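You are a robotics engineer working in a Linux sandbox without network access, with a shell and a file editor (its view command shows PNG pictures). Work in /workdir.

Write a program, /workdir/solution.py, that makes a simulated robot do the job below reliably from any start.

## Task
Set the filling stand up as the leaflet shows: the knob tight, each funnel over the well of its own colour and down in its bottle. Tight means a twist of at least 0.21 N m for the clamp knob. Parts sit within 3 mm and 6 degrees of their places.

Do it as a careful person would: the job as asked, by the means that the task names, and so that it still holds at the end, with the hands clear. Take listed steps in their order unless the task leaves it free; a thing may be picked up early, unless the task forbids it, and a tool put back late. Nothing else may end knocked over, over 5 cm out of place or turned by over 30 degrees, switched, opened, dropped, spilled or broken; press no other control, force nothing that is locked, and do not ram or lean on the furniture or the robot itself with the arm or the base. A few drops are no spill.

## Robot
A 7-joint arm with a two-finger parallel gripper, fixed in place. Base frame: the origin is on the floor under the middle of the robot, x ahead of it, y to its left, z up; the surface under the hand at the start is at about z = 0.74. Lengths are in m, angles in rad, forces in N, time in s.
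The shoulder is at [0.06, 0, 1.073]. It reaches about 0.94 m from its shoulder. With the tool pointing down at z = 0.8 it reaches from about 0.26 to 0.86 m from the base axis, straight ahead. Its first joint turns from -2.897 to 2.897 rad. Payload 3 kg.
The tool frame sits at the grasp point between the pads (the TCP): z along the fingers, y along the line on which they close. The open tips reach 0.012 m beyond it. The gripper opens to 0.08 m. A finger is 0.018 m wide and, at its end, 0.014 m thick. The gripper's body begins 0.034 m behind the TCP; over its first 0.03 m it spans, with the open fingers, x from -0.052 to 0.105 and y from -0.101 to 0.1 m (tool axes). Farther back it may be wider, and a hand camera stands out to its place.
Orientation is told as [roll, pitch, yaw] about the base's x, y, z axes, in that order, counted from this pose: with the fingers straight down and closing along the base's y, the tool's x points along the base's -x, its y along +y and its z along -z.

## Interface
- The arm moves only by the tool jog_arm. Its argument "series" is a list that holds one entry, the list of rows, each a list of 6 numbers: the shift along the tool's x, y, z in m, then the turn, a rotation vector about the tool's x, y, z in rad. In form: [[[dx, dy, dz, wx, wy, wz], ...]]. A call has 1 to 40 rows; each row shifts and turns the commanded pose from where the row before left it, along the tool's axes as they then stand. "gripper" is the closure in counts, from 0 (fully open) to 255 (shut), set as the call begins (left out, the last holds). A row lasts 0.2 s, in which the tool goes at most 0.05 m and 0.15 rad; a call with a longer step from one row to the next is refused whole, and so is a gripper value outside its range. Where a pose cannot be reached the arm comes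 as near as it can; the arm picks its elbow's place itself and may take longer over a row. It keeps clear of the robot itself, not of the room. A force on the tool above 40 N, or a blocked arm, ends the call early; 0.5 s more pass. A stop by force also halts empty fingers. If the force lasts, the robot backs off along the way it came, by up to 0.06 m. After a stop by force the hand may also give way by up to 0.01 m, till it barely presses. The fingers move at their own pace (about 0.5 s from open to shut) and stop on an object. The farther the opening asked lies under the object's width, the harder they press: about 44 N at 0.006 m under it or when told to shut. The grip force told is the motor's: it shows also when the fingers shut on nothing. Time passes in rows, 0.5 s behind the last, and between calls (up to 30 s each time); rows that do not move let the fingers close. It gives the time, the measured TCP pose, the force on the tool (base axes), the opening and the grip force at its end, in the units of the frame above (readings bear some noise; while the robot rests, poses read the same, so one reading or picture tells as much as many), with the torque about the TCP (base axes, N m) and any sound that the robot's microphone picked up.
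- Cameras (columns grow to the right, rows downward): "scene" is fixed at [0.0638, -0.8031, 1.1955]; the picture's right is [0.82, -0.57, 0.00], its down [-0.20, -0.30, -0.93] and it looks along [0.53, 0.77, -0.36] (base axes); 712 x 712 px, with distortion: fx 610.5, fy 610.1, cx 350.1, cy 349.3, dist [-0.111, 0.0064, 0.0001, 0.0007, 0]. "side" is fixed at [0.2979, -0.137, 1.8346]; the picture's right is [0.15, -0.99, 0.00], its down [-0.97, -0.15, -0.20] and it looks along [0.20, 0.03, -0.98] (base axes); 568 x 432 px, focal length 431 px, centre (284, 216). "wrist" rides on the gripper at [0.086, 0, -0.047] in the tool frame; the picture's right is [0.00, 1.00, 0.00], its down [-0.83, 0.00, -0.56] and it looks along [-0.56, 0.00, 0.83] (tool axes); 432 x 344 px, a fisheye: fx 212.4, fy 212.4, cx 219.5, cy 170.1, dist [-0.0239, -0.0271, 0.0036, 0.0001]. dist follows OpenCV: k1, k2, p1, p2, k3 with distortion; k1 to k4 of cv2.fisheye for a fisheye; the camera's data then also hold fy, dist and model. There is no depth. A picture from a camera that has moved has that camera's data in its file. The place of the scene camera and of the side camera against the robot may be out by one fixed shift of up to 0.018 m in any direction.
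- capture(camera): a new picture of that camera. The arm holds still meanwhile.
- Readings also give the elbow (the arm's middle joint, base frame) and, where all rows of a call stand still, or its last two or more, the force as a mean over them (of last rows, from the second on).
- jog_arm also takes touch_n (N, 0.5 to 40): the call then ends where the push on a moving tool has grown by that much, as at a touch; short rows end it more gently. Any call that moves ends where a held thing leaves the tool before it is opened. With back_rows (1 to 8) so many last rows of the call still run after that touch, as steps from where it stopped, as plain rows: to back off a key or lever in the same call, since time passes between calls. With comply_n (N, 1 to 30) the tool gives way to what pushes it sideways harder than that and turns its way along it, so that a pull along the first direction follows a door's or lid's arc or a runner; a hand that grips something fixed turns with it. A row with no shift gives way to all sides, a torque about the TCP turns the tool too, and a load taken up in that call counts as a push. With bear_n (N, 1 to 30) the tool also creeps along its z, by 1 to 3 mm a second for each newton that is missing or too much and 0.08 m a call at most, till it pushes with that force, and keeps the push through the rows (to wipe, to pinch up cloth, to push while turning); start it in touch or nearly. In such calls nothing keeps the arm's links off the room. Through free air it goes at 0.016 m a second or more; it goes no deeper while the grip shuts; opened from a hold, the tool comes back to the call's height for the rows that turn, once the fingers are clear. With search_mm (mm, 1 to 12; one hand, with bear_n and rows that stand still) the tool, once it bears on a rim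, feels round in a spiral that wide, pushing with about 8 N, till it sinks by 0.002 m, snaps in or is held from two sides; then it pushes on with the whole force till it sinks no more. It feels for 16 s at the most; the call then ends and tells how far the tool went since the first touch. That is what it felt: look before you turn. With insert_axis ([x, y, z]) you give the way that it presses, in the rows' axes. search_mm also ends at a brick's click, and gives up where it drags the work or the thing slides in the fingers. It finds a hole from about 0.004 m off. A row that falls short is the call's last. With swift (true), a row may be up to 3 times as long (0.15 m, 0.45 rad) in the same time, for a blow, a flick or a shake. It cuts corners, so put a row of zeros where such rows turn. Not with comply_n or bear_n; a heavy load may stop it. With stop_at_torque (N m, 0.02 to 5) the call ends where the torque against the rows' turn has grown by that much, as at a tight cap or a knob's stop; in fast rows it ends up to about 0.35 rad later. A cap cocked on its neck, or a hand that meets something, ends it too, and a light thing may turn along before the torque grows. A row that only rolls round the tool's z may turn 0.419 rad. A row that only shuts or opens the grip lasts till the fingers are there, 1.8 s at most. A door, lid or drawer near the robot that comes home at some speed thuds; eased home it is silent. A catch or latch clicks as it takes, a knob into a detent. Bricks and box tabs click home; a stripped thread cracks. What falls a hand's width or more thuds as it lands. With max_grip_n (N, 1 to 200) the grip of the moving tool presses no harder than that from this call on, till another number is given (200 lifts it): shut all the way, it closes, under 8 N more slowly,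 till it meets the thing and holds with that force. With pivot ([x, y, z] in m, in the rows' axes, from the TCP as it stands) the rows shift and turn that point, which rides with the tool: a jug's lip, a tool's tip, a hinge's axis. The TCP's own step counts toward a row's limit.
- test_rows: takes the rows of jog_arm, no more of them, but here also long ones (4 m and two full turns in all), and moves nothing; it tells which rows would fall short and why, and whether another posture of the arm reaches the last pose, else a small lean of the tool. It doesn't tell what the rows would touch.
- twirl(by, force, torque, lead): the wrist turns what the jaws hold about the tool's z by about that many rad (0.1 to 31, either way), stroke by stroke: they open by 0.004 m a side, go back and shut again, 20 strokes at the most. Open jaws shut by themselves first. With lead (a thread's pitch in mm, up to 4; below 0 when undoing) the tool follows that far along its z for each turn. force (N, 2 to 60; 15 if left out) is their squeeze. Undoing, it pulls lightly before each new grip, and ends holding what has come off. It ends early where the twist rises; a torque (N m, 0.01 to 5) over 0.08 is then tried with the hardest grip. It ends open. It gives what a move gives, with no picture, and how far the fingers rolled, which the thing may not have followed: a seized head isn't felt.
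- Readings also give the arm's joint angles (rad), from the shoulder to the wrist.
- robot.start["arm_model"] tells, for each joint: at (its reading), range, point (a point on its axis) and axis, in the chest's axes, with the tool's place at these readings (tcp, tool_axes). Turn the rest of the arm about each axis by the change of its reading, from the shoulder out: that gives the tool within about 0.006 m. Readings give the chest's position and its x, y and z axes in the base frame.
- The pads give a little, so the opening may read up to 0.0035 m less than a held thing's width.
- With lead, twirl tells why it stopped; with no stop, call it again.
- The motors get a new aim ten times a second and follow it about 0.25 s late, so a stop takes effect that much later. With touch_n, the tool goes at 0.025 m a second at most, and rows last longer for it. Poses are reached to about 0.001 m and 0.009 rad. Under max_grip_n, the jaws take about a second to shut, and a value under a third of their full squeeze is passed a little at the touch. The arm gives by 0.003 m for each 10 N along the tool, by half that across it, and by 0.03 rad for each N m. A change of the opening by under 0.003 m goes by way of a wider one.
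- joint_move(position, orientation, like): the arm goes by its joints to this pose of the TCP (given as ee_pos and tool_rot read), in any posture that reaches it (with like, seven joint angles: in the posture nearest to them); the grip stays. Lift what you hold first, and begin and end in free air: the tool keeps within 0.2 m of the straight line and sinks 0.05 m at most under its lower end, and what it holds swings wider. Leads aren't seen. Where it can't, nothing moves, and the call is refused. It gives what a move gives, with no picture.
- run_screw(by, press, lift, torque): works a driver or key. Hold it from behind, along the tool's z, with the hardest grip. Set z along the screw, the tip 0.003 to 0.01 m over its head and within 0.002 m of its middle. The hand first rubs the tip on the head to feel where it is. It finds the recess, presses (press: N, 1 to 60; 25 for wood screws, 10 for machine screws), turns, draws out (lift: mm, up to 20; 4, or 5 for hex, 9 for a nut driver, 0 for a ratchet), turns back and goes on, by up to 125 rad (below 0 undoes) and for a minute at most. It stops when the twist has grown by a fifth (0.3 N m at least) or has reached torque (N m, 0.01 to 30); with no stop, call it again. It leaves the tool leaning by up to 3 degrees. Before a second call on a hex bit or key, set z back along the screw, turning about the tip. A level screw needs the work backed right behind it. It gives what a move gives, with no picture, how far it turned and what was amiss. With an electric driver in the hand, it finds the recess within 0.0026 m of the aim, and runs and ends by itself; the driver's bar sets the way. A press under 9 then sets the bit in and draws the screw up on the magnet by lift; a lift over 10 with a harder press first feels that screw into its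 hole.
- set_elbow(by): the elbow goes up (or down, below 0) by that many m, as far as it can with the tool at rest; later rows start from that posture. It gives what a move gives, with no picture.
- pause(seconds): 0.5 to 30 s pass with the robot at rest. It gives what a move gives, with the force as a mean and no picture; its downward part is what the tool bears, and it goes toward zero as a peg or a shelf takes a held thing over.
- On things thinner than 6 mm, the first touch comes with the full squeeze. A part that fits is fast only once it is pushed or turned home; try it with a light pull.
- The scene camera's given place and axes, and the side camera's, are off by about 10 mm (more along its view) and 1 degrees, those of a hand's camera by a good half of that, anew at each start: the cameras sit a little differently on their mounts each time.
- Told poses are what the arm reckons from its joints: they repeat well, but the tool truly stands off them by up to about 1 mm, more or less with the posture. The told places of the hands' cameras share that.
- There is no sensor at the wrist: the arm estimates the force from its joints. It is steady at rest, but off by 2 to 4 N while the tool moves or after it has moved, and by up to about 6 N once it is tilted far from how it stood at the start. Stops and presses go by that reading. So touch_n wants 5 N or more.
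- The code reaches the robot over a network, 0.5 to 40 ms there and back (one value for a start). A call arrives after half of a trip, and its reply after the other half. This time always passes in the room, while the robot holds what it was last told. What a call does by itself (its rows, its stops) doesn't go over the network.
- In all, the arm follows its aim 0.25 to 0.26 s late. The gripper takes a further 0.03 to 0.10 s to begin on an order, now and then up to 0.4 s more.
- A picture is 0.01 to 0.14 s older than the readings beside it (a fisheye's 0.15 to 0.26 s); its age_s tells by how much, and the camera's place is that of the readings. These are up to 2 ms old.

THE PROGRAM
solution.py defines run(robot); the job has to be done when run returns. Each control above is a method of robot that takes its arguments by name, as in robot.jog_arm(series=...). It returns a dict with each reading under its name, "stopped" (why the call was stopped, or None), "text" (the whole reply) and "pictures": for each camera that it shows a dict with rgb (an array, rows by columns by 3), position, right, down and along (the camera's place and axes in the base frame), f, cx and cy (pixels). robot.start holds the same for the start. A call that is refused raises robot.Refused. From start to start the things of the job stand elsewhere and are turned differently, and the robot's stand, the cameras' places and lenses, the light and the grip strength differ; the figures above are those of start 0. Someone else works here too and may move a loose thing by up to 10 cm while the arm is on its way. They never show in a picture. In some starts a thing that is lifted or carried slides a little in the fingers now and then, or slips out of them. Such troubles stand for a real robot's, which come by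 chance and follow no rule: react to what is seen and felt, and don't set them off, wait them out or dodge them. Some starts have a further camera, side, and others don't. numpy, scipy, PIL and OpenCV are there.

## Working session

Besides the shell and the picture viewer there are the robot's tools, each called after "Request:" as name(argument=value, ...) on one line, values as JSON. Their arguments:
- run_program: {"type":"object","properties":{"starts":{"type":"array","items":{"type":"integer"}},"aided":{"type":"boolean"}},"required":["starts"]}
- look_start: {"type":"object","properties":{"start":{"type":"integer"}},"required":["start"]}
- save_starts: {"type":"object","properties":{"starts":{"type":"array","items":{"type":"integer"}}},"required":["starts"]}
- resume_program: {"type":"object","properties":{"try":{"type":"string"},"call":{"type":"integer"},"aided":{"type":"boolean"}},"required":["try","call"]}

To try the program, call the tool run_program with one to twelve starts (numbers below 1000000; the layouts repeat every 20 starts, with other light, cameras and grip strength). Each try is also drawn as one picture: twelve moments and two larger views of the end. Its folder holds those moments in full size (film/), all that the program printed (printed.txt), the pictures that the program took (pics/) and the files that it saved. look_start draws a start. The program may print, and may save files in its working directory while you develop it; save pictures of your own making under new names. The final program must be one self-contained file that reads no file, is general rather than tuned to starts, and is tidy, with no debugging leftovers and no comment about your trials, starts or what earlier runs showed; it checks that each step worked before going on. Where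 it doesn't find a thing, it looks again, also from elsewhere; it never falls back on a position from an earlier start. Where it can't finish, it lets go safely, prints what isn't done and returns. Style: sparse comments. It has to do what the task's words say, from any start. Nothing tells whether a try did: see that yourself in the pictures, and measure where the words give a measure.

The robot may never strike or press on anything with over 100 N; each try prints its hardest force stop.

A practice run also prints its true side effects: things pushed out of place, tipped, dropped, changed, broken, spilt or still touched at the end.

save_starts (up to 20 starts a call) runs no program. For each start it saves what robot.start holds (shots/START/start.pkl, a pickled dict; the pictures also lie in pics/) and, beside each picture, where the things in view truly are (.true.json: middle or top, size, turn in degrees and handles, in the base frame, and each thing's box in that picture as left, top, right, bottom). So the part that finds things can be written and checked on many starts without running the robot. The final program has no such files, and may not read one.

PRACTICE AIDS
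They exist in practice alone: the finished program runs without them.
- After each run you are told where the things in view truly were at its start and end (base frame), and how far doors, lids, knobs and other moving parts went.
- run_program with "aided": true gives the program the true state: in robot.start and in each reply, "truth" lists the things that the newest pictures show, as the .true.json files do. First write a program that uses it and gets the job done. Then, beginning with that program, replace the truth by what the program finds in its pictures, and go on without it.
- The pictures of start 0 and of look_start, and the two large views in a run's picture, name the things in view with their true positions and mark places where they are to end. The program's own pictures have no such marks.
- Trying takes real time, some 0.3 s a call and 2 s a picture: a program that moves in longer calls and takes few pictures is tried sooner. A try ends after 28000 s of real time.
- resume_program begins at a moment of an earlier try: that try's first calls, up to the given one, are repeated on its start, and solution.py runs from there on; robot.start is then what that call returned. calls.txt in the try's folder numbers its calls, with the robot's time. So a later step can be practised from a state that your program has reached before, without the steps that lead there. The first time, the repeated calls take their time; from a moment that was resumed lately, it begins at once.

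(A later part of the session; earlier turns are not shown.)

```bash
cd /workdir; cat src/e_fit.py src/f_calib.py src/g_scan.py
```

```text
def sample(image, uv, mode=cv2.INTER_LINEAR):
    flat = np.asarray(uv, np.float32).reshape(-1, 2)
    n = len(flat)
    maps = np.resize(flat, (n // 1024 + 1, 1024, 2)) if n else np.zeros((1, 1, 2), np.float32)
    out = cv2.remap(image, maps, None, mode, borderMode=cv2.BORDER_CONSTANT)
    return out.reshape((-1,) + image.shape[2:])[:n].reshape(uv.shape[:-1] + image.shape[2:])


def blur(image, sigma):
    return cv2.GaussianBlur(image, (0, 0), sigma)


def gradient(image):
    return [cv2.Sobel(image, cv2.CV_32F, 1 - k, k, scale=1 / 8) for k in (0, 1)]


def probe(n):
    """What an edge with the normal n looks like in a picture's field."""
    return np.stack([n[..., 0] ** 2 - n[..., 1] ** 2, 2 * n[..., 0] * n[..., 1]], -1)


class Picture(View):
    """A view made ready for finding edges; `hand` is the gripper as it stood."""

    def __init__(self, pic, mount, hand):
        super().__init__(pic, mount)
        self.hand, self.fields = hand, {}
        self.log = blur(np.log(self.rgb.astype(np.float32) + 25), 0.6)
        y, x = np.mgrid[:self.h, :self.w]
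        lit = (x > 2) & (y > 2) & (x < self.w - 3) & (y < self.h - 3)
        if self.fisheye:
            lit &= np.hypot(x - self.c[0], y - self.c[1]) < self.f[0] - 4
        self.lit = self.free = lit.astype(np.uint8)
        self.grain = float(np.sqrt(np.median(sum(g * g for g in gradient(self.log)).mean(2)[lit])))

    def contrast(self):
        """Edge direction as a doubled-angle vector, near unit length on a plain edge."""
        gx, gy = gradient(self.log)
        flow = blur(np.dstack([(gx * gx - gy * gy).mean(2), (2 * gx * gy).mean(2), (gx * gx + gy * gy).mean(2)]), 0.7)
        return flow[..., :2] / (flow[..., 2:] + (2 * self.grain + 0.006) ** 2)

    def shimmer(self):
        """The same for the faint, thin edges of glass, measured against the texture around them."""
        tones = np.dstack([self.log.mean(2), 2.5 * (self.log[..., 2] - self.log[..., 0])])
        gx, gy = (g - 0.8 * blur(g, 2) for g in gradient(tones))
        energy = (gx * gx + gy * gy).sum(2) + 1e-7
        flow = np.dstack([(gx * gx - gy * gy).sum(2), (2 * gx * gy).sum(2)])
        flow /= (energy + 4 * np.exp(blur(np.log(energy), 6)) + 100 * energy * blur(energy, 1))[..., None]
        return 2.5 * (flow - 0.9 * blur(flow, 3.5))

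    def spots(self, bright):
        """For each pixel, how far off the nearest white highlight is, or the nearest dark dot on grey."""
        if (bright, "spots") not in self.fields:
            if bright:
                white = blur(self.rgb.min(2).astype(np.float32), 0.6)
                marked = white > np.maximum(cv2.morphologyEx(white, cv2.MORPH_OPEN, np.ones((17, 17))) + 55, 160)
            else:
                ring = (np.abs(np.hypot(*np.mgrid[-4:5, -4:5]) - 4) < 0.5).astype(np.uint8)
                grey = self.log.mean(2)
                marked = (cv2.erode(grey, ring) > grey + 0.12) & (blur(np.ptp(self.log, axis=2), 2) < 0.27)
            marked = marked * cv2.erode(self.free, np.ones((3, 3)))
            self.fields[bright, "spots"] = np.minimum(cv2.distanceTransform(1 - marked, cv2.DIST_L2, 3), 500)
        return self.fields[bright, "spots"]

    def field(self, clear, sigma=0):
        if (clear, sigma) not in self.fields:
            self.fields[clear, sigma] = blur(self.field(clear), sigma) if sigma else \
                ((self.shimmer() if clear else self.contrast()) * self.free[..., None]).astype(np.float32)
        return self.fields[clear, sigma]

    def fresh(self, hand=None):
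        """A copy on which things that are already explained can be blotted out."""
        twin = copy.copy(self)
        twin.hand, twin.free, twin.fields = hand or self.hand, self.lit.copy(), {}
        twin.cover(twin.hand)
        return twin

    def cover(self, body):
        uv = np.stack(np.meshgrid(np.arange(1, self.w + 1, 3), np.arange(1, self.h + 1, 3)), -1)
        far = self.eye + self.rays(uv).reshape(-1, 3) * (norm(body.middle - self.eye) + body.shape.reach)
        hidden = body.hides(self.eye, far, 0.002).reshape(uv.shape[:2]).astype(np.uint8)
        self.free[cv2.dilate(np.kron(hidden, np.ones((3, 3), np.uint8)), np.ones((3, 3)))[:self.h, :self.w] > 0] = 0
        self.fields = {}

    def wipe(self, body, others=()):
        P, D = self.outline(body, others)
        ends = np.stack([self.project(P + s * D) for s in (-0.0045, 0.0045)], 1)
        cv2.polylines(self.free, np.round(ends[(ends > -100).all((1, 2))]).astype(np.int32), False, 0, 4)
        self.fields = {}

    def canvas(self, clear):
        """The field with even streaks taken out, and beside it where it can be trusted."""
        if (clear, "canvas") not in self.fields:
            free, flow = self.free.astype(np.float32)[..., None], self.field(clear)
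            self.fields[clear, "canvas"] = blur(np.dstack([flow - 0.7 * blur(flow, 5) * free, free]), 0.8)
        return self.fields[clear, "canvas"]

    def sees(self, P, others=()):
        seen = sample(self.lit, self.project(P), cv2.INTER_NEAREST) > 0
        for body, slack in [(self.hand, 0.002)] + [(b, 0.001) for b in others]:
            k = np.flatnonzero(seen)
            if len(k):
                seen[k] = ~body.hides(self.eye, P[k], slack)
        return seen

    def outline(self, body, others=()):
        P, D = body.shape.edges(apply(inv(body.pose), self.eye[None])[0])
        P, D = apply(body.pose, P), D @ body.pose[:3, :3].T
        keep = self.sees(P, others) & (norm(np.cross(D, unit(P - self.eye))) > 0.3)
        return P[keep], D[keep]

    def across(self, P, D):
        uv = self.project(P)
        t = unit(self.project(P + 0.0003 * D) - uv)
        return uv, t[..., ::-1] * [-1, 1]

    def response(self, P, D, clear=False, sigma=0):
        uv, n = self.across(P, D)
        return (sample(self.field(clear, sigma), uv) * probe(n)).sum(-1)

    def nearest_edge(self, uv, n, spread, clear):
        s = np.arange(-8, 8.01, 0.5)
        along = n[:, None, None, ::-1] * [-1, 1] * np.array([-1.2, 0, 1.2])[:, None]
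        line = uv[:, None, None] + s[:, None, None] * n[:, None, None] + along
        if clear:
            g, noise = np.maximum((sample(self.field(True), line).mean(2) * probe(n)[:, None]).sum(2), 0), 0.5
        else:
            g = (np.gradient(sample(self.log, line, cv2.INTER_CUBIC).mean(2), 0.5, axis=1) ** 2).mean(2)
            g, noise = np.sqrt(g), 2 * self.grain + 0.01
        g = np.sqrt(ndimage.gaussian_filter1d(g * g, 0.6, axis=1))
        a, b, c = g[:, :-2], g[:, 1:-1], g[:, 2:]
        strength = b * b / (b * b + noise ** 2) * ((b > a) & (b >= c))
        at = s[1:-1] + 0.25 * (a - c) / np.minimum(a - 2 * b + c, -1e-9) * (strength > 0)
        k = np.argmax(strength * b ** 0.3 * np.exp(-0.5 * (at / spread) ** 2), 1)
        rows = np.arange(len(uv))
        return at[rows, k], strength[rows, k] * sample(self.free, uv, cv2.INTER_NEAREST)


def nudge(pose, pivot, twist):
    """The pose turned about `pivot` and shifted, by twists (shift, rotation vector) in the base axes."""
    R = rot(twist[..., 3:])
    return frame(R, pivot - R @ pivot + twist[..., :3]) @ pose


def freedom(shift, turn=(0, 0, 0), axes=np.eye(3)):
    """The twists by which a pose is uncertain, one row for each way."""
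    rows = [np.r_[s * a, 0, 0, 0] for s, a in zip(shift, axes.T) if s]
    return np.array(rows + [np.r_[0, 0, 0, t * a] for t, a in zip(turn, axes.T) if t]).reshape(-1, 6)


def support(body, views, others=()):
    """How well the pictures bear the body's outline out, from about 0 to 1."""
    total, count = 0.0, 30.0
    for v in views:
        P, D = v.outline(body, others)
        if len(P):
            pixels = 0.003 * v.f[0] / max(norm(body.middle - v.eye), 0.2)
            total += pixels * v.response(P, D, body.shape.clear).sum()
            count += pixels * (0.3 + 0.7 * sample(v.free, v.project(P), cv2.INTER_NEAREST)).sum()
    return total / count


def shown(body, views, others=()):
    """The share of the body's outline that the pictures can show."""
    whole = sum(len(body.shape.edges(apply(inv(body.pose), v.eye[None])[0])[0]) for v in views)
    return sum(len(v.outline(body, others)[0]) for v in views) / (whole + 1)


def search(body, views, ways, others=(), tries=400, rounds=5, points=260):
    """Random search, narrowing round by round, for the pose whose outline lies on edges."""
    rng = np.random.default_rng(0)
    mean, cov, pivot = np.zeros(len(ways)), np.eye(len(ways)), body.middle
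    best = body
    for turn in range(rounds):
        x = rng.multivariate_normal(mean, cov, tries * (2 if turn == 0 else 1))
        x[0] = mean
        moves = nudge(np.eye(4), pivot, x @ ways)
        back = moves @ body.pose @ inv(best.pose)
        curves = [(v,) + v.outline(best, others) for v in views]
        stride = max(1, sum(len(c[1]) for c in curves) // points)
        score = -0.003 * (x * x).sum(1)
        total = max(1, sum(len(c[1][::stride]) for c in curves))
        spread = np.sqrt(np.diag(cov)) @ np.abs(ways)
        for v, P, D in curves:
            if len(P):
                pixels = (spread[:3].max() + 0.5 * spread[3:].max() * body.shape.reach) * v.f[0] / norm(pivot - v.eye)
                sigma = 2.0 if pixels > 7 else 1.0 if pixels > 2.5 else 0
                turned = D[::stride] @ np.swapaxes(back[:, :3, :3], 1, 2)
                score += v.response(apply(back, P[::stride]), turned, body.shape.clear, sigma).sum(1) / total
        order = np.argsort(-score)[:tries // 16]
        mean = x[order[0]] if turn < 2 else x[order[:8]].mean(0)
        d = x[order] - mean
        cov = 0.7 * d.T @ d / len(d) + 0.08 * cov
        best = body.at(nudge(body.pose, pivot, mean @ ways))
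    return best


def pull(body, view, ways, others, spread):
    """Normal equations for the steps along the ways that bring the outline onto the nearest edges."""
    P, D = view.outline(body, others)
    if len(P) < 5:
        return np.zeros((len(ways), len(ways) + 1))
    uv, n = view.across(P, D)
    off, strength = view.nearest_edge(uv, n, spread, body.shape.clear)
    flow = ways[:, None, :3] + np.cross(ways[:, None, 3:], P - body.middle)
    J = ((view.project(P + 0.01 * flow) - uv) * n).sum(-1) / 0.01
    return J * strength / (1 + (off / (0.7 * spread)) ** 2) ** 2 @ np.c_[J.T, off]


def refine(body, views, ways, others=(), spreads=(2.5, 1.8, 1.2, 1.0, 0.8)):
    x, start, pivot = np.zeros(len(ways)), body.pose, body.middle
    for spread in spreads:
        N = 2 * np.c_[np.eye(len(ways)), -x] + sum(pull(body, v, ways, others, spread) for v in views)
        x = x + 1.2 * np.linalg.solve(N[:, :-1], N[:, -1])
        body = body.at(nudge(start, pivot, x @ ways))
    body.score = support(body, views, others)
    return body


def fit(body, views, ways, others=(), **effort):
    return refine(search(body, views, ways, others, **effort), views, ways, others)


def match_views(views):
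    """Rays (camera axes) of the features that two pictures share, with the pictures' numbers."""
    sift, found, rows = cv2.SIFT_create(1200, contrastThreshold=0.012, enable_precise_upscale=True), [], []
    for v in views:
        grey = cv2.resize(cv2.cvtColor(v.rgb, cv2.COLOR_RGB2GRAY), None, fx=1.5, fy=1.5, interpolation=cv2.INTER_CUBIC)
        keys, marks = sift.detectAndCompute(grey, cv2.resize(v.lit, grey.shape[::-1]))
        uv = (np.array([k.pt for k in keys]).reshape(-1, 2) + 0.5) / 1.5 - 0.5
        found.append((uv, np.sqrt(marks / marks.sum(1, keepdims=True)) if len(keys) > 10 else None))
    for i, j in zip(*np.triu_indices(len(views), 1)):
        (a, da), (b, db) = found[i], found[j]
        if da is None or db is None or not 0.04 < norm(views[i].eye - views[j].eye) < 0.6:
            continue
        d = np.sqrt(np.maximum(2 - 2 * da @ db.T, 0))
        k, two = d.argmin(1), np.partition(d, 1, axis=1)[:, :2]
        good = (two[:, 0] < 0.78 * two[:, 1]) & (d.argmin(0)[k] == np.arange(len(k))) & (norm(a - b[k]) > 4)
        rays = [views[n].rays(uv[good]) @ views[n].pose[:3, :3] for n, uv in ((i, a), (j, b[k]))]
        rows.append(np.column_stack([np.full((good.sum(), 2), (i, j))] + rays))
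    rows = np.concatenate(rows + [np.zeros((0, 8))])
    return rows[:, :2].astype(int).T, np.stack([rows[:, 2:5], rows[:, 5:]])


def calibrate(views):
    """The wrist camera's true place on its mount, from the way the pictures overlap, and the points in them."""
    pairs, rays = match_views(views)
    told = np.array([v.told for v in views])

    def cross(x):
        poses = (told @ frame(rot(x[3:]), x[:3]))[pairs]
        (a, b), (p, q) = (poses[..., :3, :3] @ rays[..., None])[..., 0], poses[..., :3, 3]
        na, nb, n = np.cross(q - p, a), np.cross(q - p, b), np.cross(a, b)
        miss = views[0].f[0] * (na * b).sum(1) / np.hypot(norm(na), norm(nb))
        depth = (nb * n).sum(1) / np.maximum((n * n).sum(1), 1e-9)
        return miss, p + depth[:, None] * a, (depth > 0.08) & (depth < 1.0) & (norm(n) > 0.1)

    x, prior = np.zeros(6), np.diag(1 / np.array([0.01, 0.01, 0.015, 0.015, 0.015, 0.015]) ** 2)
    for spread in (6, 5, 4, 3, 2, 1.5, 1, 1, 0.7, 0.5, 0.5, 0.5, 0.5):
        miss, points, near = cross(x)
        J = np.stack([(cross(x + d)[0] - miss) / 1e-6 for d in 1e-6 * np.eye(6)], 1)
        w = near / (1 + (miss / spread) ** 2) ** 2 / spread ** 2
        H = J.T @ (w[:, None] * J) + prior
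        x -= np.linalg.solve(H, J.T @ (w * miss) + prior @ x)
    return frame(rot(x[3:]), x[:3]), points[near & (np.abs(miss) < 0.8)]


def trim(mount, sightings):
    """Trims the mount, and the places of bodies whose heights are known, till their views agree."""
    slip, sway = freedom((0.003, 0.003, 0), (0, 0, 0.02)), ((0.002,) * 3, (0.003,) * 3)
    for spread in (3, 2.5, 2, 1.5, 1.2, 1, 1, 0.8):
        N = np.eye(6 + 3 * len(sightings), 7 + 3 * len(sightings))
        for i, (body, views) in enumerate(sightings):
            k = np.r_[:6, 6 + 3 * i:9 + 3 * i]
            for v in facing(views, body.middle, 10):
                own = freedom(*sway, v.pose[:3, :3])
                own[:, :3] += np.cross(own[:, 3:], body.middle - v.eye)
                N[np.ix_(k, np.r_[k, -1])] += pull(body, v, np.vstack([-own, slip]), (), spread)
        x = 1.3 * np.linalg.solve(N[:, :-1], N[:, -1])
        mount = mount @ nudge(np.eye(4), np.zeros(3), x[:6] @ freedom(*sway))
        for (body, views), step in zip(sightings, x[6:].reshape(-1, 3)):
            body.pose = nudge(body.pose, body.middle, step @ slip)
            for v in views:
                v.remount(mount)
    return mount


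def quadratic(xy):
    x, y = xy.T
    return np.array([np.ones_like(x), x, y, x * x, x * y, y * y])


class Tile:
    """A square of level shifts, over which the picture of a point is taken to move quadratically."""

    def __init__(self, half, cells):
        ticks = (np.arange(cells) + 0.5) * 2 / cells - 1
        knots, grid = (np.stack(np.meshgrid(t, t), -1).reshape(-1, 2) for t in (np.array([-0.85, 0, 0.85]), ticks))
        self.blend = (np.linalg.pinv(quadratic(knots)) @ quadratic(grid)).astype(np.float32)
        self.half, self.knots, self.shifts = half, *(np.c_[a * half, np.zeros(len(a))] for a in (knots, grid))

    def scan(self, body, views, points=64):
        total, count, eyes = 0.0, 0.0, inv(body.pose)
        for v in views:
            P, D = body.shape.edges(apply(eyes, v.eye[None])[0])
            k = np.linspace(0, len(P) - 1, points).astype(int)
            P, D = apply(body.pose, P[k]), D[k] @ body.pose[:3, :3].T
            uv, n = v.across(P[:, None] + self.knots, D[:, None])
            good = (uv > -1e3).all((1, 2)) & (norm(np.cross(D, unit(P - v.eye))) > 0.3)
            if good.sum() > 4:
                terms = np.concatenate([uv, probe(n)], -1)[good].astype(np.float32)
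                x, y, c, s = np.moveaxis(terms, -1, 0) @ self.blend
                f = cv2.remap(v.canvas(body.shape.clear), x, y, cv2.INTER_LINEAR)
                weight = 1 / norm(body.middle - v.eye) ** 2 / points
                total = total + weight * (f[..., 0] * c + f[..., 1] * s).sum(0)
                count = count + weight * f[..., 2].sum(0)
        nearest = max([1 / norm(body.middle - v.eye) ** 2 for v in views] + [1])
        return total / (count + 0.5 * nearest) * np.ones(len(self.shifts))


def facing(views, point, most):
    """The nearest views that show the point."""
    seen = [v for v in views if norm(point - v.eye) < 0.7 and norm(v.project(point) - v.c) < 0.95 * v.f[0]]
    return sorted(seen, key=lambda v: norm(point - v.eye) + 0.001 * norm(v.project(point) - v.c))[:most]


def candidates(bodies, views, centres, tile, most, eyes=5):
    """The best few places, apart from each other, for any of the bodies (given at the origin)."""
    rows = []
    for centre in centres:
        near = facing(views, centre + bodies[0].middle * UP, eyes)
        if near:
            scores = np.array([tile.scan(b.at(shifted(b.pose, centre)), near) for b in bodies])
            best, which = scores.max(0), scores.argmax(0)
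            rows += [(best[k], which[k], centre + tile.shifts[k]) for k in np.argsort(-best)[:40] if best[k] > 0.03]
    found = []
    for score, k, place in sorted(rows, key=lambda r: -r[0]):
        if len(found) < most and all(norm(place[:2] - f.middle[:2]) > 0.03 for f in found):
            found.append(Body(bodies[k].name, bodies[k].shape, shifted(bodies[k].pose, place), score))
    return found
```

```bash
cd /workdir; cat src/h_find.py src/i_scene.py
```

```text
def resting(shape, tilt, yaw=0.0):
    """A turned part's pose on level ground at the origin, with its axis tilted by so much."""
    R = rot_z(yaw) @ rot([0, tilt, 0])
    return frame(R, -(R @ shape.middle) * [1, 1, 0] - UP * (shape.skin(0.002) @ R[2]).min())


class Kind:
    """How a thing is looked for: by a round key of a larger thing, or in each of the ways it can rest."""

    def __init__(self, name, shape, least, key=None, tilts=(0,), lift=0.0):
        self.name, self.shape, self.least, self.key, self.tilts, self.lift = name, shape, least, key, tilts, lift
        self.sure = 0.2 if shape.clear else 0.4


SIDE = np.pi / 2
KINDS = {k.name: k for k in (
    Kind("stand", STAND, 0.42, key=(tube(26.2, 30.2, 12, 30, 0), WELL_X, 0)),
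    Kind("tube board", TUBE_BOARD, 0.36, key=(tube(20.2, 24.3, 8, 64, 0), 0.055, 0.0795)),
    Kind("ring board", RING_BOARD, 0.36, key=(tube(27.6, 31, 8, 22, 0), 0.0543, 0.049)),
    Kind("bridge", BRIDGE, 0.42, key=(Lathe([(20, 0, 1), (20, 10, 1)]), WELL_X, 0), lift=0.02),
    Kind("funnel", FUNNEL, 0.35, tilts=(0, 1.27, np.pi)),
    Kind("cup", CUP, 0.42, tilts=(0, np.pi, 1.35)),
    Kind("knob", KNOB, 0.4, tilts=(0, np.pi, SIDE, 0.6)),
    Kind("bottle", BOTTLE, 0.28, tilts=(0, SIDE)))}
FINE, COARSE = Tile(0.048, 32), Tile(0.048, 22)


def find_leaflet(cloud):
    """The leaning sheet, as the plane that holds most of the raised points."""
    P = cloud[np.abs(cloud[:, 2] - TABLE_LEVEL - 0.16) < 0.12] - UP * TABLE_LEVEL
    best = (40, None)
    for yaw in np.radians(np.arange(0, 360, 0.5)) if len(P) else ():
        Q = P @ rot_z(yaw)
        foot = Q[:, 1] - Q[:, 2] * np.tan(LEAN)
        y = (np.argmax(np.histogram(foot, 400, (0, 2))[0]) + 0.5) * 0.005
        on = np.abs(foot - y) < 0.005
        if on.sum() > best[0]:
            place = np.percentile(Q[on, 0], [1, 99]).mean(), foot[on].mean(), TABLE_LEVEL
            best = (on.sum(), frame(rot_z(yaw)) @ frame(None, place))
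    return None if best[1] is None else Body("leaflet", LEAFLET, best[1])


def find_table(views, leaflet):
    """The table top as a slab; its four edges are sought around the leaflet, which stands at the back."""
    spans = ((1, np.arange(-0.95, -0.4, 0.003), (-0.4, 0.4)), (1, np.arange(0.1, 0.4, 0.003), (-0.5, 0.5)),
             (0, np.arange(-1.2, -0.3, 0.003), (-0.45, 0.1)), (0, np.arange(0.3, 1.2, 0.003), (-0.45, 0.1)))

    def edge(pose, k, offsets, span):
        P = np.zeros((len(offsets), 40, 3))
        P[..., k], P[..., 1 - k] = offsets[:, None], np.linspace(*span, 40)
        P, total, count = apply(pose, P), 0.0, 20.0
        for v in views:
            uv, n = v.across(P, pose[:3, 1 - k])
            f = sample(v.canvas(False), uv) * (norm(P - v.eye) < 0.8)[..., None]
            total, count = total + (f[..., :2] * probe(n)).sum((1, 2)), count + f[..., 2].sum(1)
        score = total / count
        return score.max(), offsets[np.argmax(score)] if score.max() > 0.12 else offsets[np.argmin(np.abs(offsets))]

    poses = frame(leaflet.pose[:3, :3] @ rot_z(np.radians(np.arange(-9, 9.1, 0.75))), (*leaflet.pose[:2, 3], TABLE_LEVEL))
    pose = max(poses, key=lambda T: edge(T, *spans[0])[0])
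    front, back, left, right = (edge(pose, *s)[1] for s in spans)
    return Body("table", Shape(Block((right - left, back - front, 0.04), (0, 0, -0.02), step=0.008)),
                pose @ frame(None, ((left + right) / 2, (front + back) / 2, 0)))


def spread_over(table, step, inset):
    x, y = (np.linspace(-h, h, int(np.ceil(2 * h / step)) + 1) for h in table.shape.hi[:2] - inset)
    return apply(table.pose, np.stack(np.meshgrid(x, y, [0.0]), -1).reshape(-1, 3))


def swing(kind, spot, views, level):
    """The larger thing, turned about the place where its key was seen till its outline fits best."""
    _, x, y = kind.key
    P, D = kind.shape.edges(100 * UP)
    flat = np.flatnonzero(np.abs(D[:, 2]) < 0.5)
    P, D = (a[flat[::len(flat) // 200 + 1]] for a in (P, D))
    turns = frame(rot_z(np.radians(np.arange(0, 360, 2))), (*spot[:2], level))
    poses = np.concatenate([turns @ frame(None, (s * x, -y, 0)) for s in (-1, 1)])
    score = sum(v.response(apply(poses, P), D @ np.swapaxes(poses[:, :3, :3], 1, 2), sigma=1.0).mean(1) for v in views)
    return Body(kind.name, kind.shape, poses[np.argmax(score)], score.max() / len(views))


def tint(views, P, others=()):
    """Above 0 where the points look green, below 0 where they look orange."""
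    colours = np.concatenate([sample(v.rgb, v.project(P[v.sees(P, others)])) for v in views]).astype(float)
    return np.mean((colours[:, 1] - colours[:, 0]) / (colours[:, :2].sum(1) + 20)) if len(colours) else 0.0


def wells_tint(stand, views):
    return [tint(views, apply(stand.pose, circle(0.0282, 0.029, 0.006, x)[0])) for x in (-WELL_X, WELL_X)]


def funnel_tint(funnel, views, others=()):
    return tint(views, apply(funnel.pose, np.concatenate([circle(0.028, z, 0.01)[0] for z in (0.058, 0.068, 0.078)])), others)


def leeway(body, shift, turn):
    """The ways in which a thing at rest may be off its supposed pose."""
    if KINDS[body.name].key:
        return freedom((shift, shift, 0.001), (0, 0, turn))
    return np.vstack([freedom((shift, shift, 0.004)), freedom((0, 0, 0), (turn, turn, 0), body.pose[:3, :3])])


def lengthwise(body, views, others):
    """The likeliest places of a lying bottle along its own axis, for either way round."""
    shifts = np.outer(np.arange(-0.12, 0.12, 0.0015), body.pose[:3, 2])
    for turned in (body, body.at(body.pose @ frame(rot([np.pi, 0, 0]), 2 * body.shape.middle))):
        outlines = [(v, *v.outline(turned, others)) for v in views]
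        score = sum(v.response(P + shifts[:, None], D, True, 1.0).sum(1) / norm(body.middle - v.eye) for v, P, D in outlines)
        yield body.at(shifted(turned.pose, shifts[np.argmax(score)]))


class Finder:
    def __init__(self, views, known=(), table=None):
        self.canvases, self.known = [v.fresh() for v in views], []
        for v in self.canvases if table else ():
            v.wipe(table)
        for body in known:
            self.explain(body)

    def explain(self, body):
        self.known.append(body)
        solid = Body("", Shape(*body.shape.parts[1:]), body.pose) if "board" in body.name else body
        for v in self.canvases:
            v.wipe(body)
            v.cover(solid)

    def views(self, point, most=5):
        return facing(self.canvases, point, most)

    def clashes(self, body):
        skin = apply(body.pose, body.shape.skin(0.012))
        return skin[:, 2].min() < TABLE_LEVEL - 0.006 or any(b.sdf(skin).min() < -0.006 or body.sdf(b.middle[None])[0] < 0
                                                             for b in self.known if body.shape.clear or not b.shape.clear)

    def vivid(self, centres):
        """The places near which something strongly green or orange is still unexplained."""
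        votes = np.zeros(len(centres))
        for v in self.canvases:
            red = v.log[..., 0] - v.log[..., 1]
            y, x = np.nonzero(cv2.erode(((red < -0.12) | (red > 0.38)) * v.free, np.ones((2, 2))))
            P = v.on_level(np.c_[x, y][::len(x) // 2000 + 1], TABLE_LEVEL + 0.04)
            votes += (np.abs(P[:, None, :2] - centres[:, :2]).max(2) < 0.08).sum(0) > 5
        return centres[votes >= min(2, len(self.canvases))]

    def spotted(self, P, bright):
        """For each row of points, the share of the views that show a spot near one of them."""
        total, count = 0.0, 8.0
        for v in self.canvases:
            far, uv = norm(P - v.eye), v.project(P)
            weight = (sample(blur(v.free.astype(np.float32), 3), uv) * (far < 0.6) / far ** 2).mean(1)
            miss = np.where(sample(v.lit, uv) > 0, sample(v.spots(bright), uv) * far / v.f[0], 1).min(1)
            total, count = total + weight * np.exp(-(miss / (0.025 if bright else 0.005)) ** 4), count + weight
        return total / count

    def peaks(self, centres, height, bright):
        """The few places near the centres over which the views agree on a spot."""
        P = (centres[:, None] + Tile(0.048, 12 if bright else 20).shifts).reshape(-1, 3)
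        score, found = self.spotted(P[:, None] + UP * height, bright), []
        for k in np.argsort(-score)[:600]:
            if score[k] > 0.12 and len(found) < 4 and all(norm(P[k] - p) > 0.06 for p in found):
                found.append(P[k])
        return np.reshape(found, (-1, 3))

    def guesses(self, kind, tilt, centres):
        if kind.name == "knob" and not tilt:
            return [Body("knob", KNOB, frame(None, p + 0.004 * UP)) for p in self.peaks(centres, 0.022, False)]
        if kind.name == "bottle":
            centres = self.peaks(centres, 0.045 if tilt else 0.118, True)
            centres = (centres[:, None] + Tile(0.09, 2 if tilt else 1).shifts).reshape(-1, 3)
        if kind.key:
            key = Body("", Shape(kind.key[0]), frame(None, UP * kind.lift))
            spots = [(s.middle, self.views(s.middle, 4)) for s in candidates([key], self.canvases, centres, FINE, 8)]
            swung = [swing(kind, p, views, TABLE_LEVEL + kind.lift) for p, views in spots if views]
            return sorted(swung, key=lambda b: -b.score)[:3]
        yaws = np.radians(np.arange(0, 180, 5) if kind.name == "bottle" else np.arange(0, 360, 15)) if 0 < tilt < np.pi else [0]
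        pose = shifted(resting(kind.shape, tilt), UP * 0.003)
        bodies = [Body(kind.name, kind.shape, frame(rot_z(a)) @ pose) for a in yaws]
        return candidates(bodies, self.canvases, centres, FINE if len(yaws) == 1 else COARSE, 5, 5 if len(yaws) == 1 else 4)

    def settle(self, guess, views):
        """The best fit near the guess."""
        upright = abs(guess.pose[2, 2]) > 0.9
        turn = 0.02 if KINDS[guess.name].key else 0.15 if guess.name in ("cup", "knob") or not upright else 0.01
        body = fit(guess, views, leeway(guess, 0.003, turn), self.known, tries=200, rounds=4)
        if body.name == "bottle" and not upright and body.score > 0.1:
            others = [fit(b, views, leeway(b, 0.002, 0.03), self.known, tries=120, rounds=3)
                      for b in lengthwise(body, views, self.known)]
            body = max(others + [body], key=lambda b: b.score)
        if body.name == "stand":
            orange, green = wells_tint(body, views)
            body = body.at(body.pose @ frame(rot_z(np.pi * (orange > green))), body.score * (abs(orange - green) > 0.1))
        if body.name == "funnel":
            body.tint = funnel_tint(body, views, self.known)
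            body.score *= not -0.15 < body.tint < 0.04
        body.score *= min(1, 2 * shown(body, views, self.known) / (shown(body, views) + 0.01)) * (not self.clashes(body))
        return body

    def judge(self, guess):
        """Fits the guess; a bottle's highlight and a knob's hole count towards its score."""
        views = self.views(guess.middle)
        body = self.settle(guess, views) if views else guess.at(guess.pose, 0.0)
        upright = abs(body.pose[2, 2]) > 0.9
        if body.score > 0.05 and body.name == "bottle":
            line = apply(body.pose, np.outer([0.118] if upright else np.arange(0.01, 0.13, 0.015), UP))
            body.score += 0.3 * self.spotted(line[None] + UP * 0.02 * (not upright), True)[0]
        if body.score > 0.05 and body.name == "knob" and upright:
            body.score += 0.3 * self.spotted(body.middle[None, None] + 0.009 * UP, False)[0]
        return body

    def pin(self, part, others):
        """The part's exact pose in close views, at its supposed place or next to it."""
        views, place = self.canvases, part.middle * [1, 1, 0]
        self.known += others
        for v in views:
            for body in others:
                v.wipe(body, [part])
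        guesses = [part] + [b for b in candidates([part.at(shifted(part.pose, -place))], views, [place], FINE, 1)
                            if norm(b.middle - part.middle) > 0.004]
        if part.name == "knob":
            guesses.append(part.at(part.pose @ frame(rot([np.pi, 0, 0]), 0.024 * UP)))
        best = max((self.settle(g, views) for g in guesses), key=lambda b: b.score)
        if norm(best.middle - part.middle) > 0.004:
            best = max(best, self.settle(best, views), key=lambda b: b.score)
        if part.name != "bridge" and best.pose[2, 2] > 0.98 and best.score > 0.1:
            plumb = best.at(nudge(best.pose, best.middle, np.r_[0, 0, 0, rotvec(turn_between(best.pose[:3, 2], UP))]))
            plumb = refine(plumb, views, leeway(plumb, 0.002, 0), self.known, (1.2, 1.0, 0.8))
            if best.pose[2, 2] > 0.9985 or plumb.score > support(best, views, self.known) - 0.015:
                best = plumb.at(plumb.pose, best.score)
        return best

    def find(self, name, centres, count=1):
        kind, pool, found = KINDS[name], [], []
        centres = np.c_[centres[:, :2], np.full(len(centres), TABLE_LEVEL)]
        if name == "funnel":
            centres = self.vivid(centres)
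        for tilt in kind.tilts:
            pool += [self.judge(g) for g in self.guesses(kind, tilt, centres)]
            pool.sort(key=lambda b: -b.score)
            note("pool", *pool[:4]) if len(centres) < 60 else None
            sure = kind.least if tilt == kind.tilts[-1] else kind.least + 0.1
            for body in pool:
                if body.score > sure and len(found) < count and not self.clashes(body) and \
                        all(norm(body.middle - f.middle) > 0.04 for f in found):
                    found.append(body)
                    self.explain(body)
            if len(found) == count:
                break
        return found


def balls(lo, hi, radius):
    """Balls (x, y, z, radius) that fill a box."""
    ticks = [np.linspace(a + radius, b - radius, int(np.ceil((b - a - 2 * radius) / radius / 1.3)) + 1)
             for a, b in zip(lo, hi)]
    P = np.stack(np.meshgrid(*ticks), -1).reshape(-1, 3)
    return np.c_[P, np.full(len(P), radius)]


PALM = np.vstack([balls((-22, -103, -70), (22, 103, -34), 12), balls((-32, -103, -110), (32, 103, -62), 20),
                  balls((-52, -16, -83), (-30, 16, -44), 10),
                  balls((-44, -95, -146), (44, -45, -106), 20),
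                  [(95, 0, -61, 22), (72, 0, -78, 14), (48, 0, -89, 14), (0, 0, -130, 46), (0, 0, -170, 46),
                   (0, 55, -120, 16), (0, 90, -118, 20)]]) / 1000
FINGER = np.vstack([balls((-9, 0, -9), (9, 14, 12), 4), balls((-10, 1, -20), (10, 20, -4), 7),
                    balls((-11, 1, -36), (11, 26, -16), 7),
                    [(x, y, 11, 1) for x in (-8, 8) for y in (1, 13)]]) / 1000
PROP = Shape(Block((0.36, 0.13, 0.12), (0, 0.135, 0.06), step=0.1), Block((0.42, 0.2, 0.002), (0, 0.1, 0.001), step=0.1))
HAND = np.vstack([PALM, FINGER, FINGER * [1, -1, 1, 1]])
SPREAD = np.outer(np.repeat([0, 0.5, -0.5], [len(PALM), len(FINGER), len(FINGER)]), [0, 1, 0, 0])


def hand_balls(opening):
    return HAND + np.multiply.outer(opening, SPREAD)


def part_balls(shape, pose):
    P = apply(pose, shape.skin(0.011))
    return np.c_[P, np.zeros(len(P))]


class Scene:
    """Everything that the arm has to keep off."""

    def __init__(self, table, column):
        self.table, self.level, self.column, self.bodies = table, table.pose[2, 3], column, []

    def named(self, name):
        return [b for b in self.bodies if b.name == name]

    def near(self, body, distance):
        return [b for b in self.bodies if b is not body and b.name != "prop" and
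                b.sdf(body.middle[None])[0] < distance + body.shape.reach]

    def clearance(self, P, radius, skip=(), most=0.08):
        """The least gap between each row of balls and the room."""
        wall = self.table.shape.hi[1] - 0.02 - (P - self.table.pose[:3, 3]) @ self.table.pose[:3, 1]
        column = np.hypot(np.hypot(P[..., 0] - self.column[0], P[..., 1] - self.column[1]),
                          np.maximum(P[..., 2] - self.column[2], 0)) - 0.11
        d = np.minimum(np.minimum(P[..., 2] - self.level, wall), column)
        for body in self.bodies:
            if body not in skip:
                Q = apply(inv(body.pose), P)
                near = np.maximum(body.shape.lo - Q, Q - body.shape.hi).max(-1) < np.minimum(radius + most, d)
                if near.any():
                    d[near] = np.minimum(d[near], body.shape.sdf(Q[near]))
        return np.minimum((d - radius).min(-1), most)

    def gap(self, tools, load, skip=(), most=0.08):
        return self.clearance(apply(tools, load[:, :3]), load[:, 3], skip, most)
```

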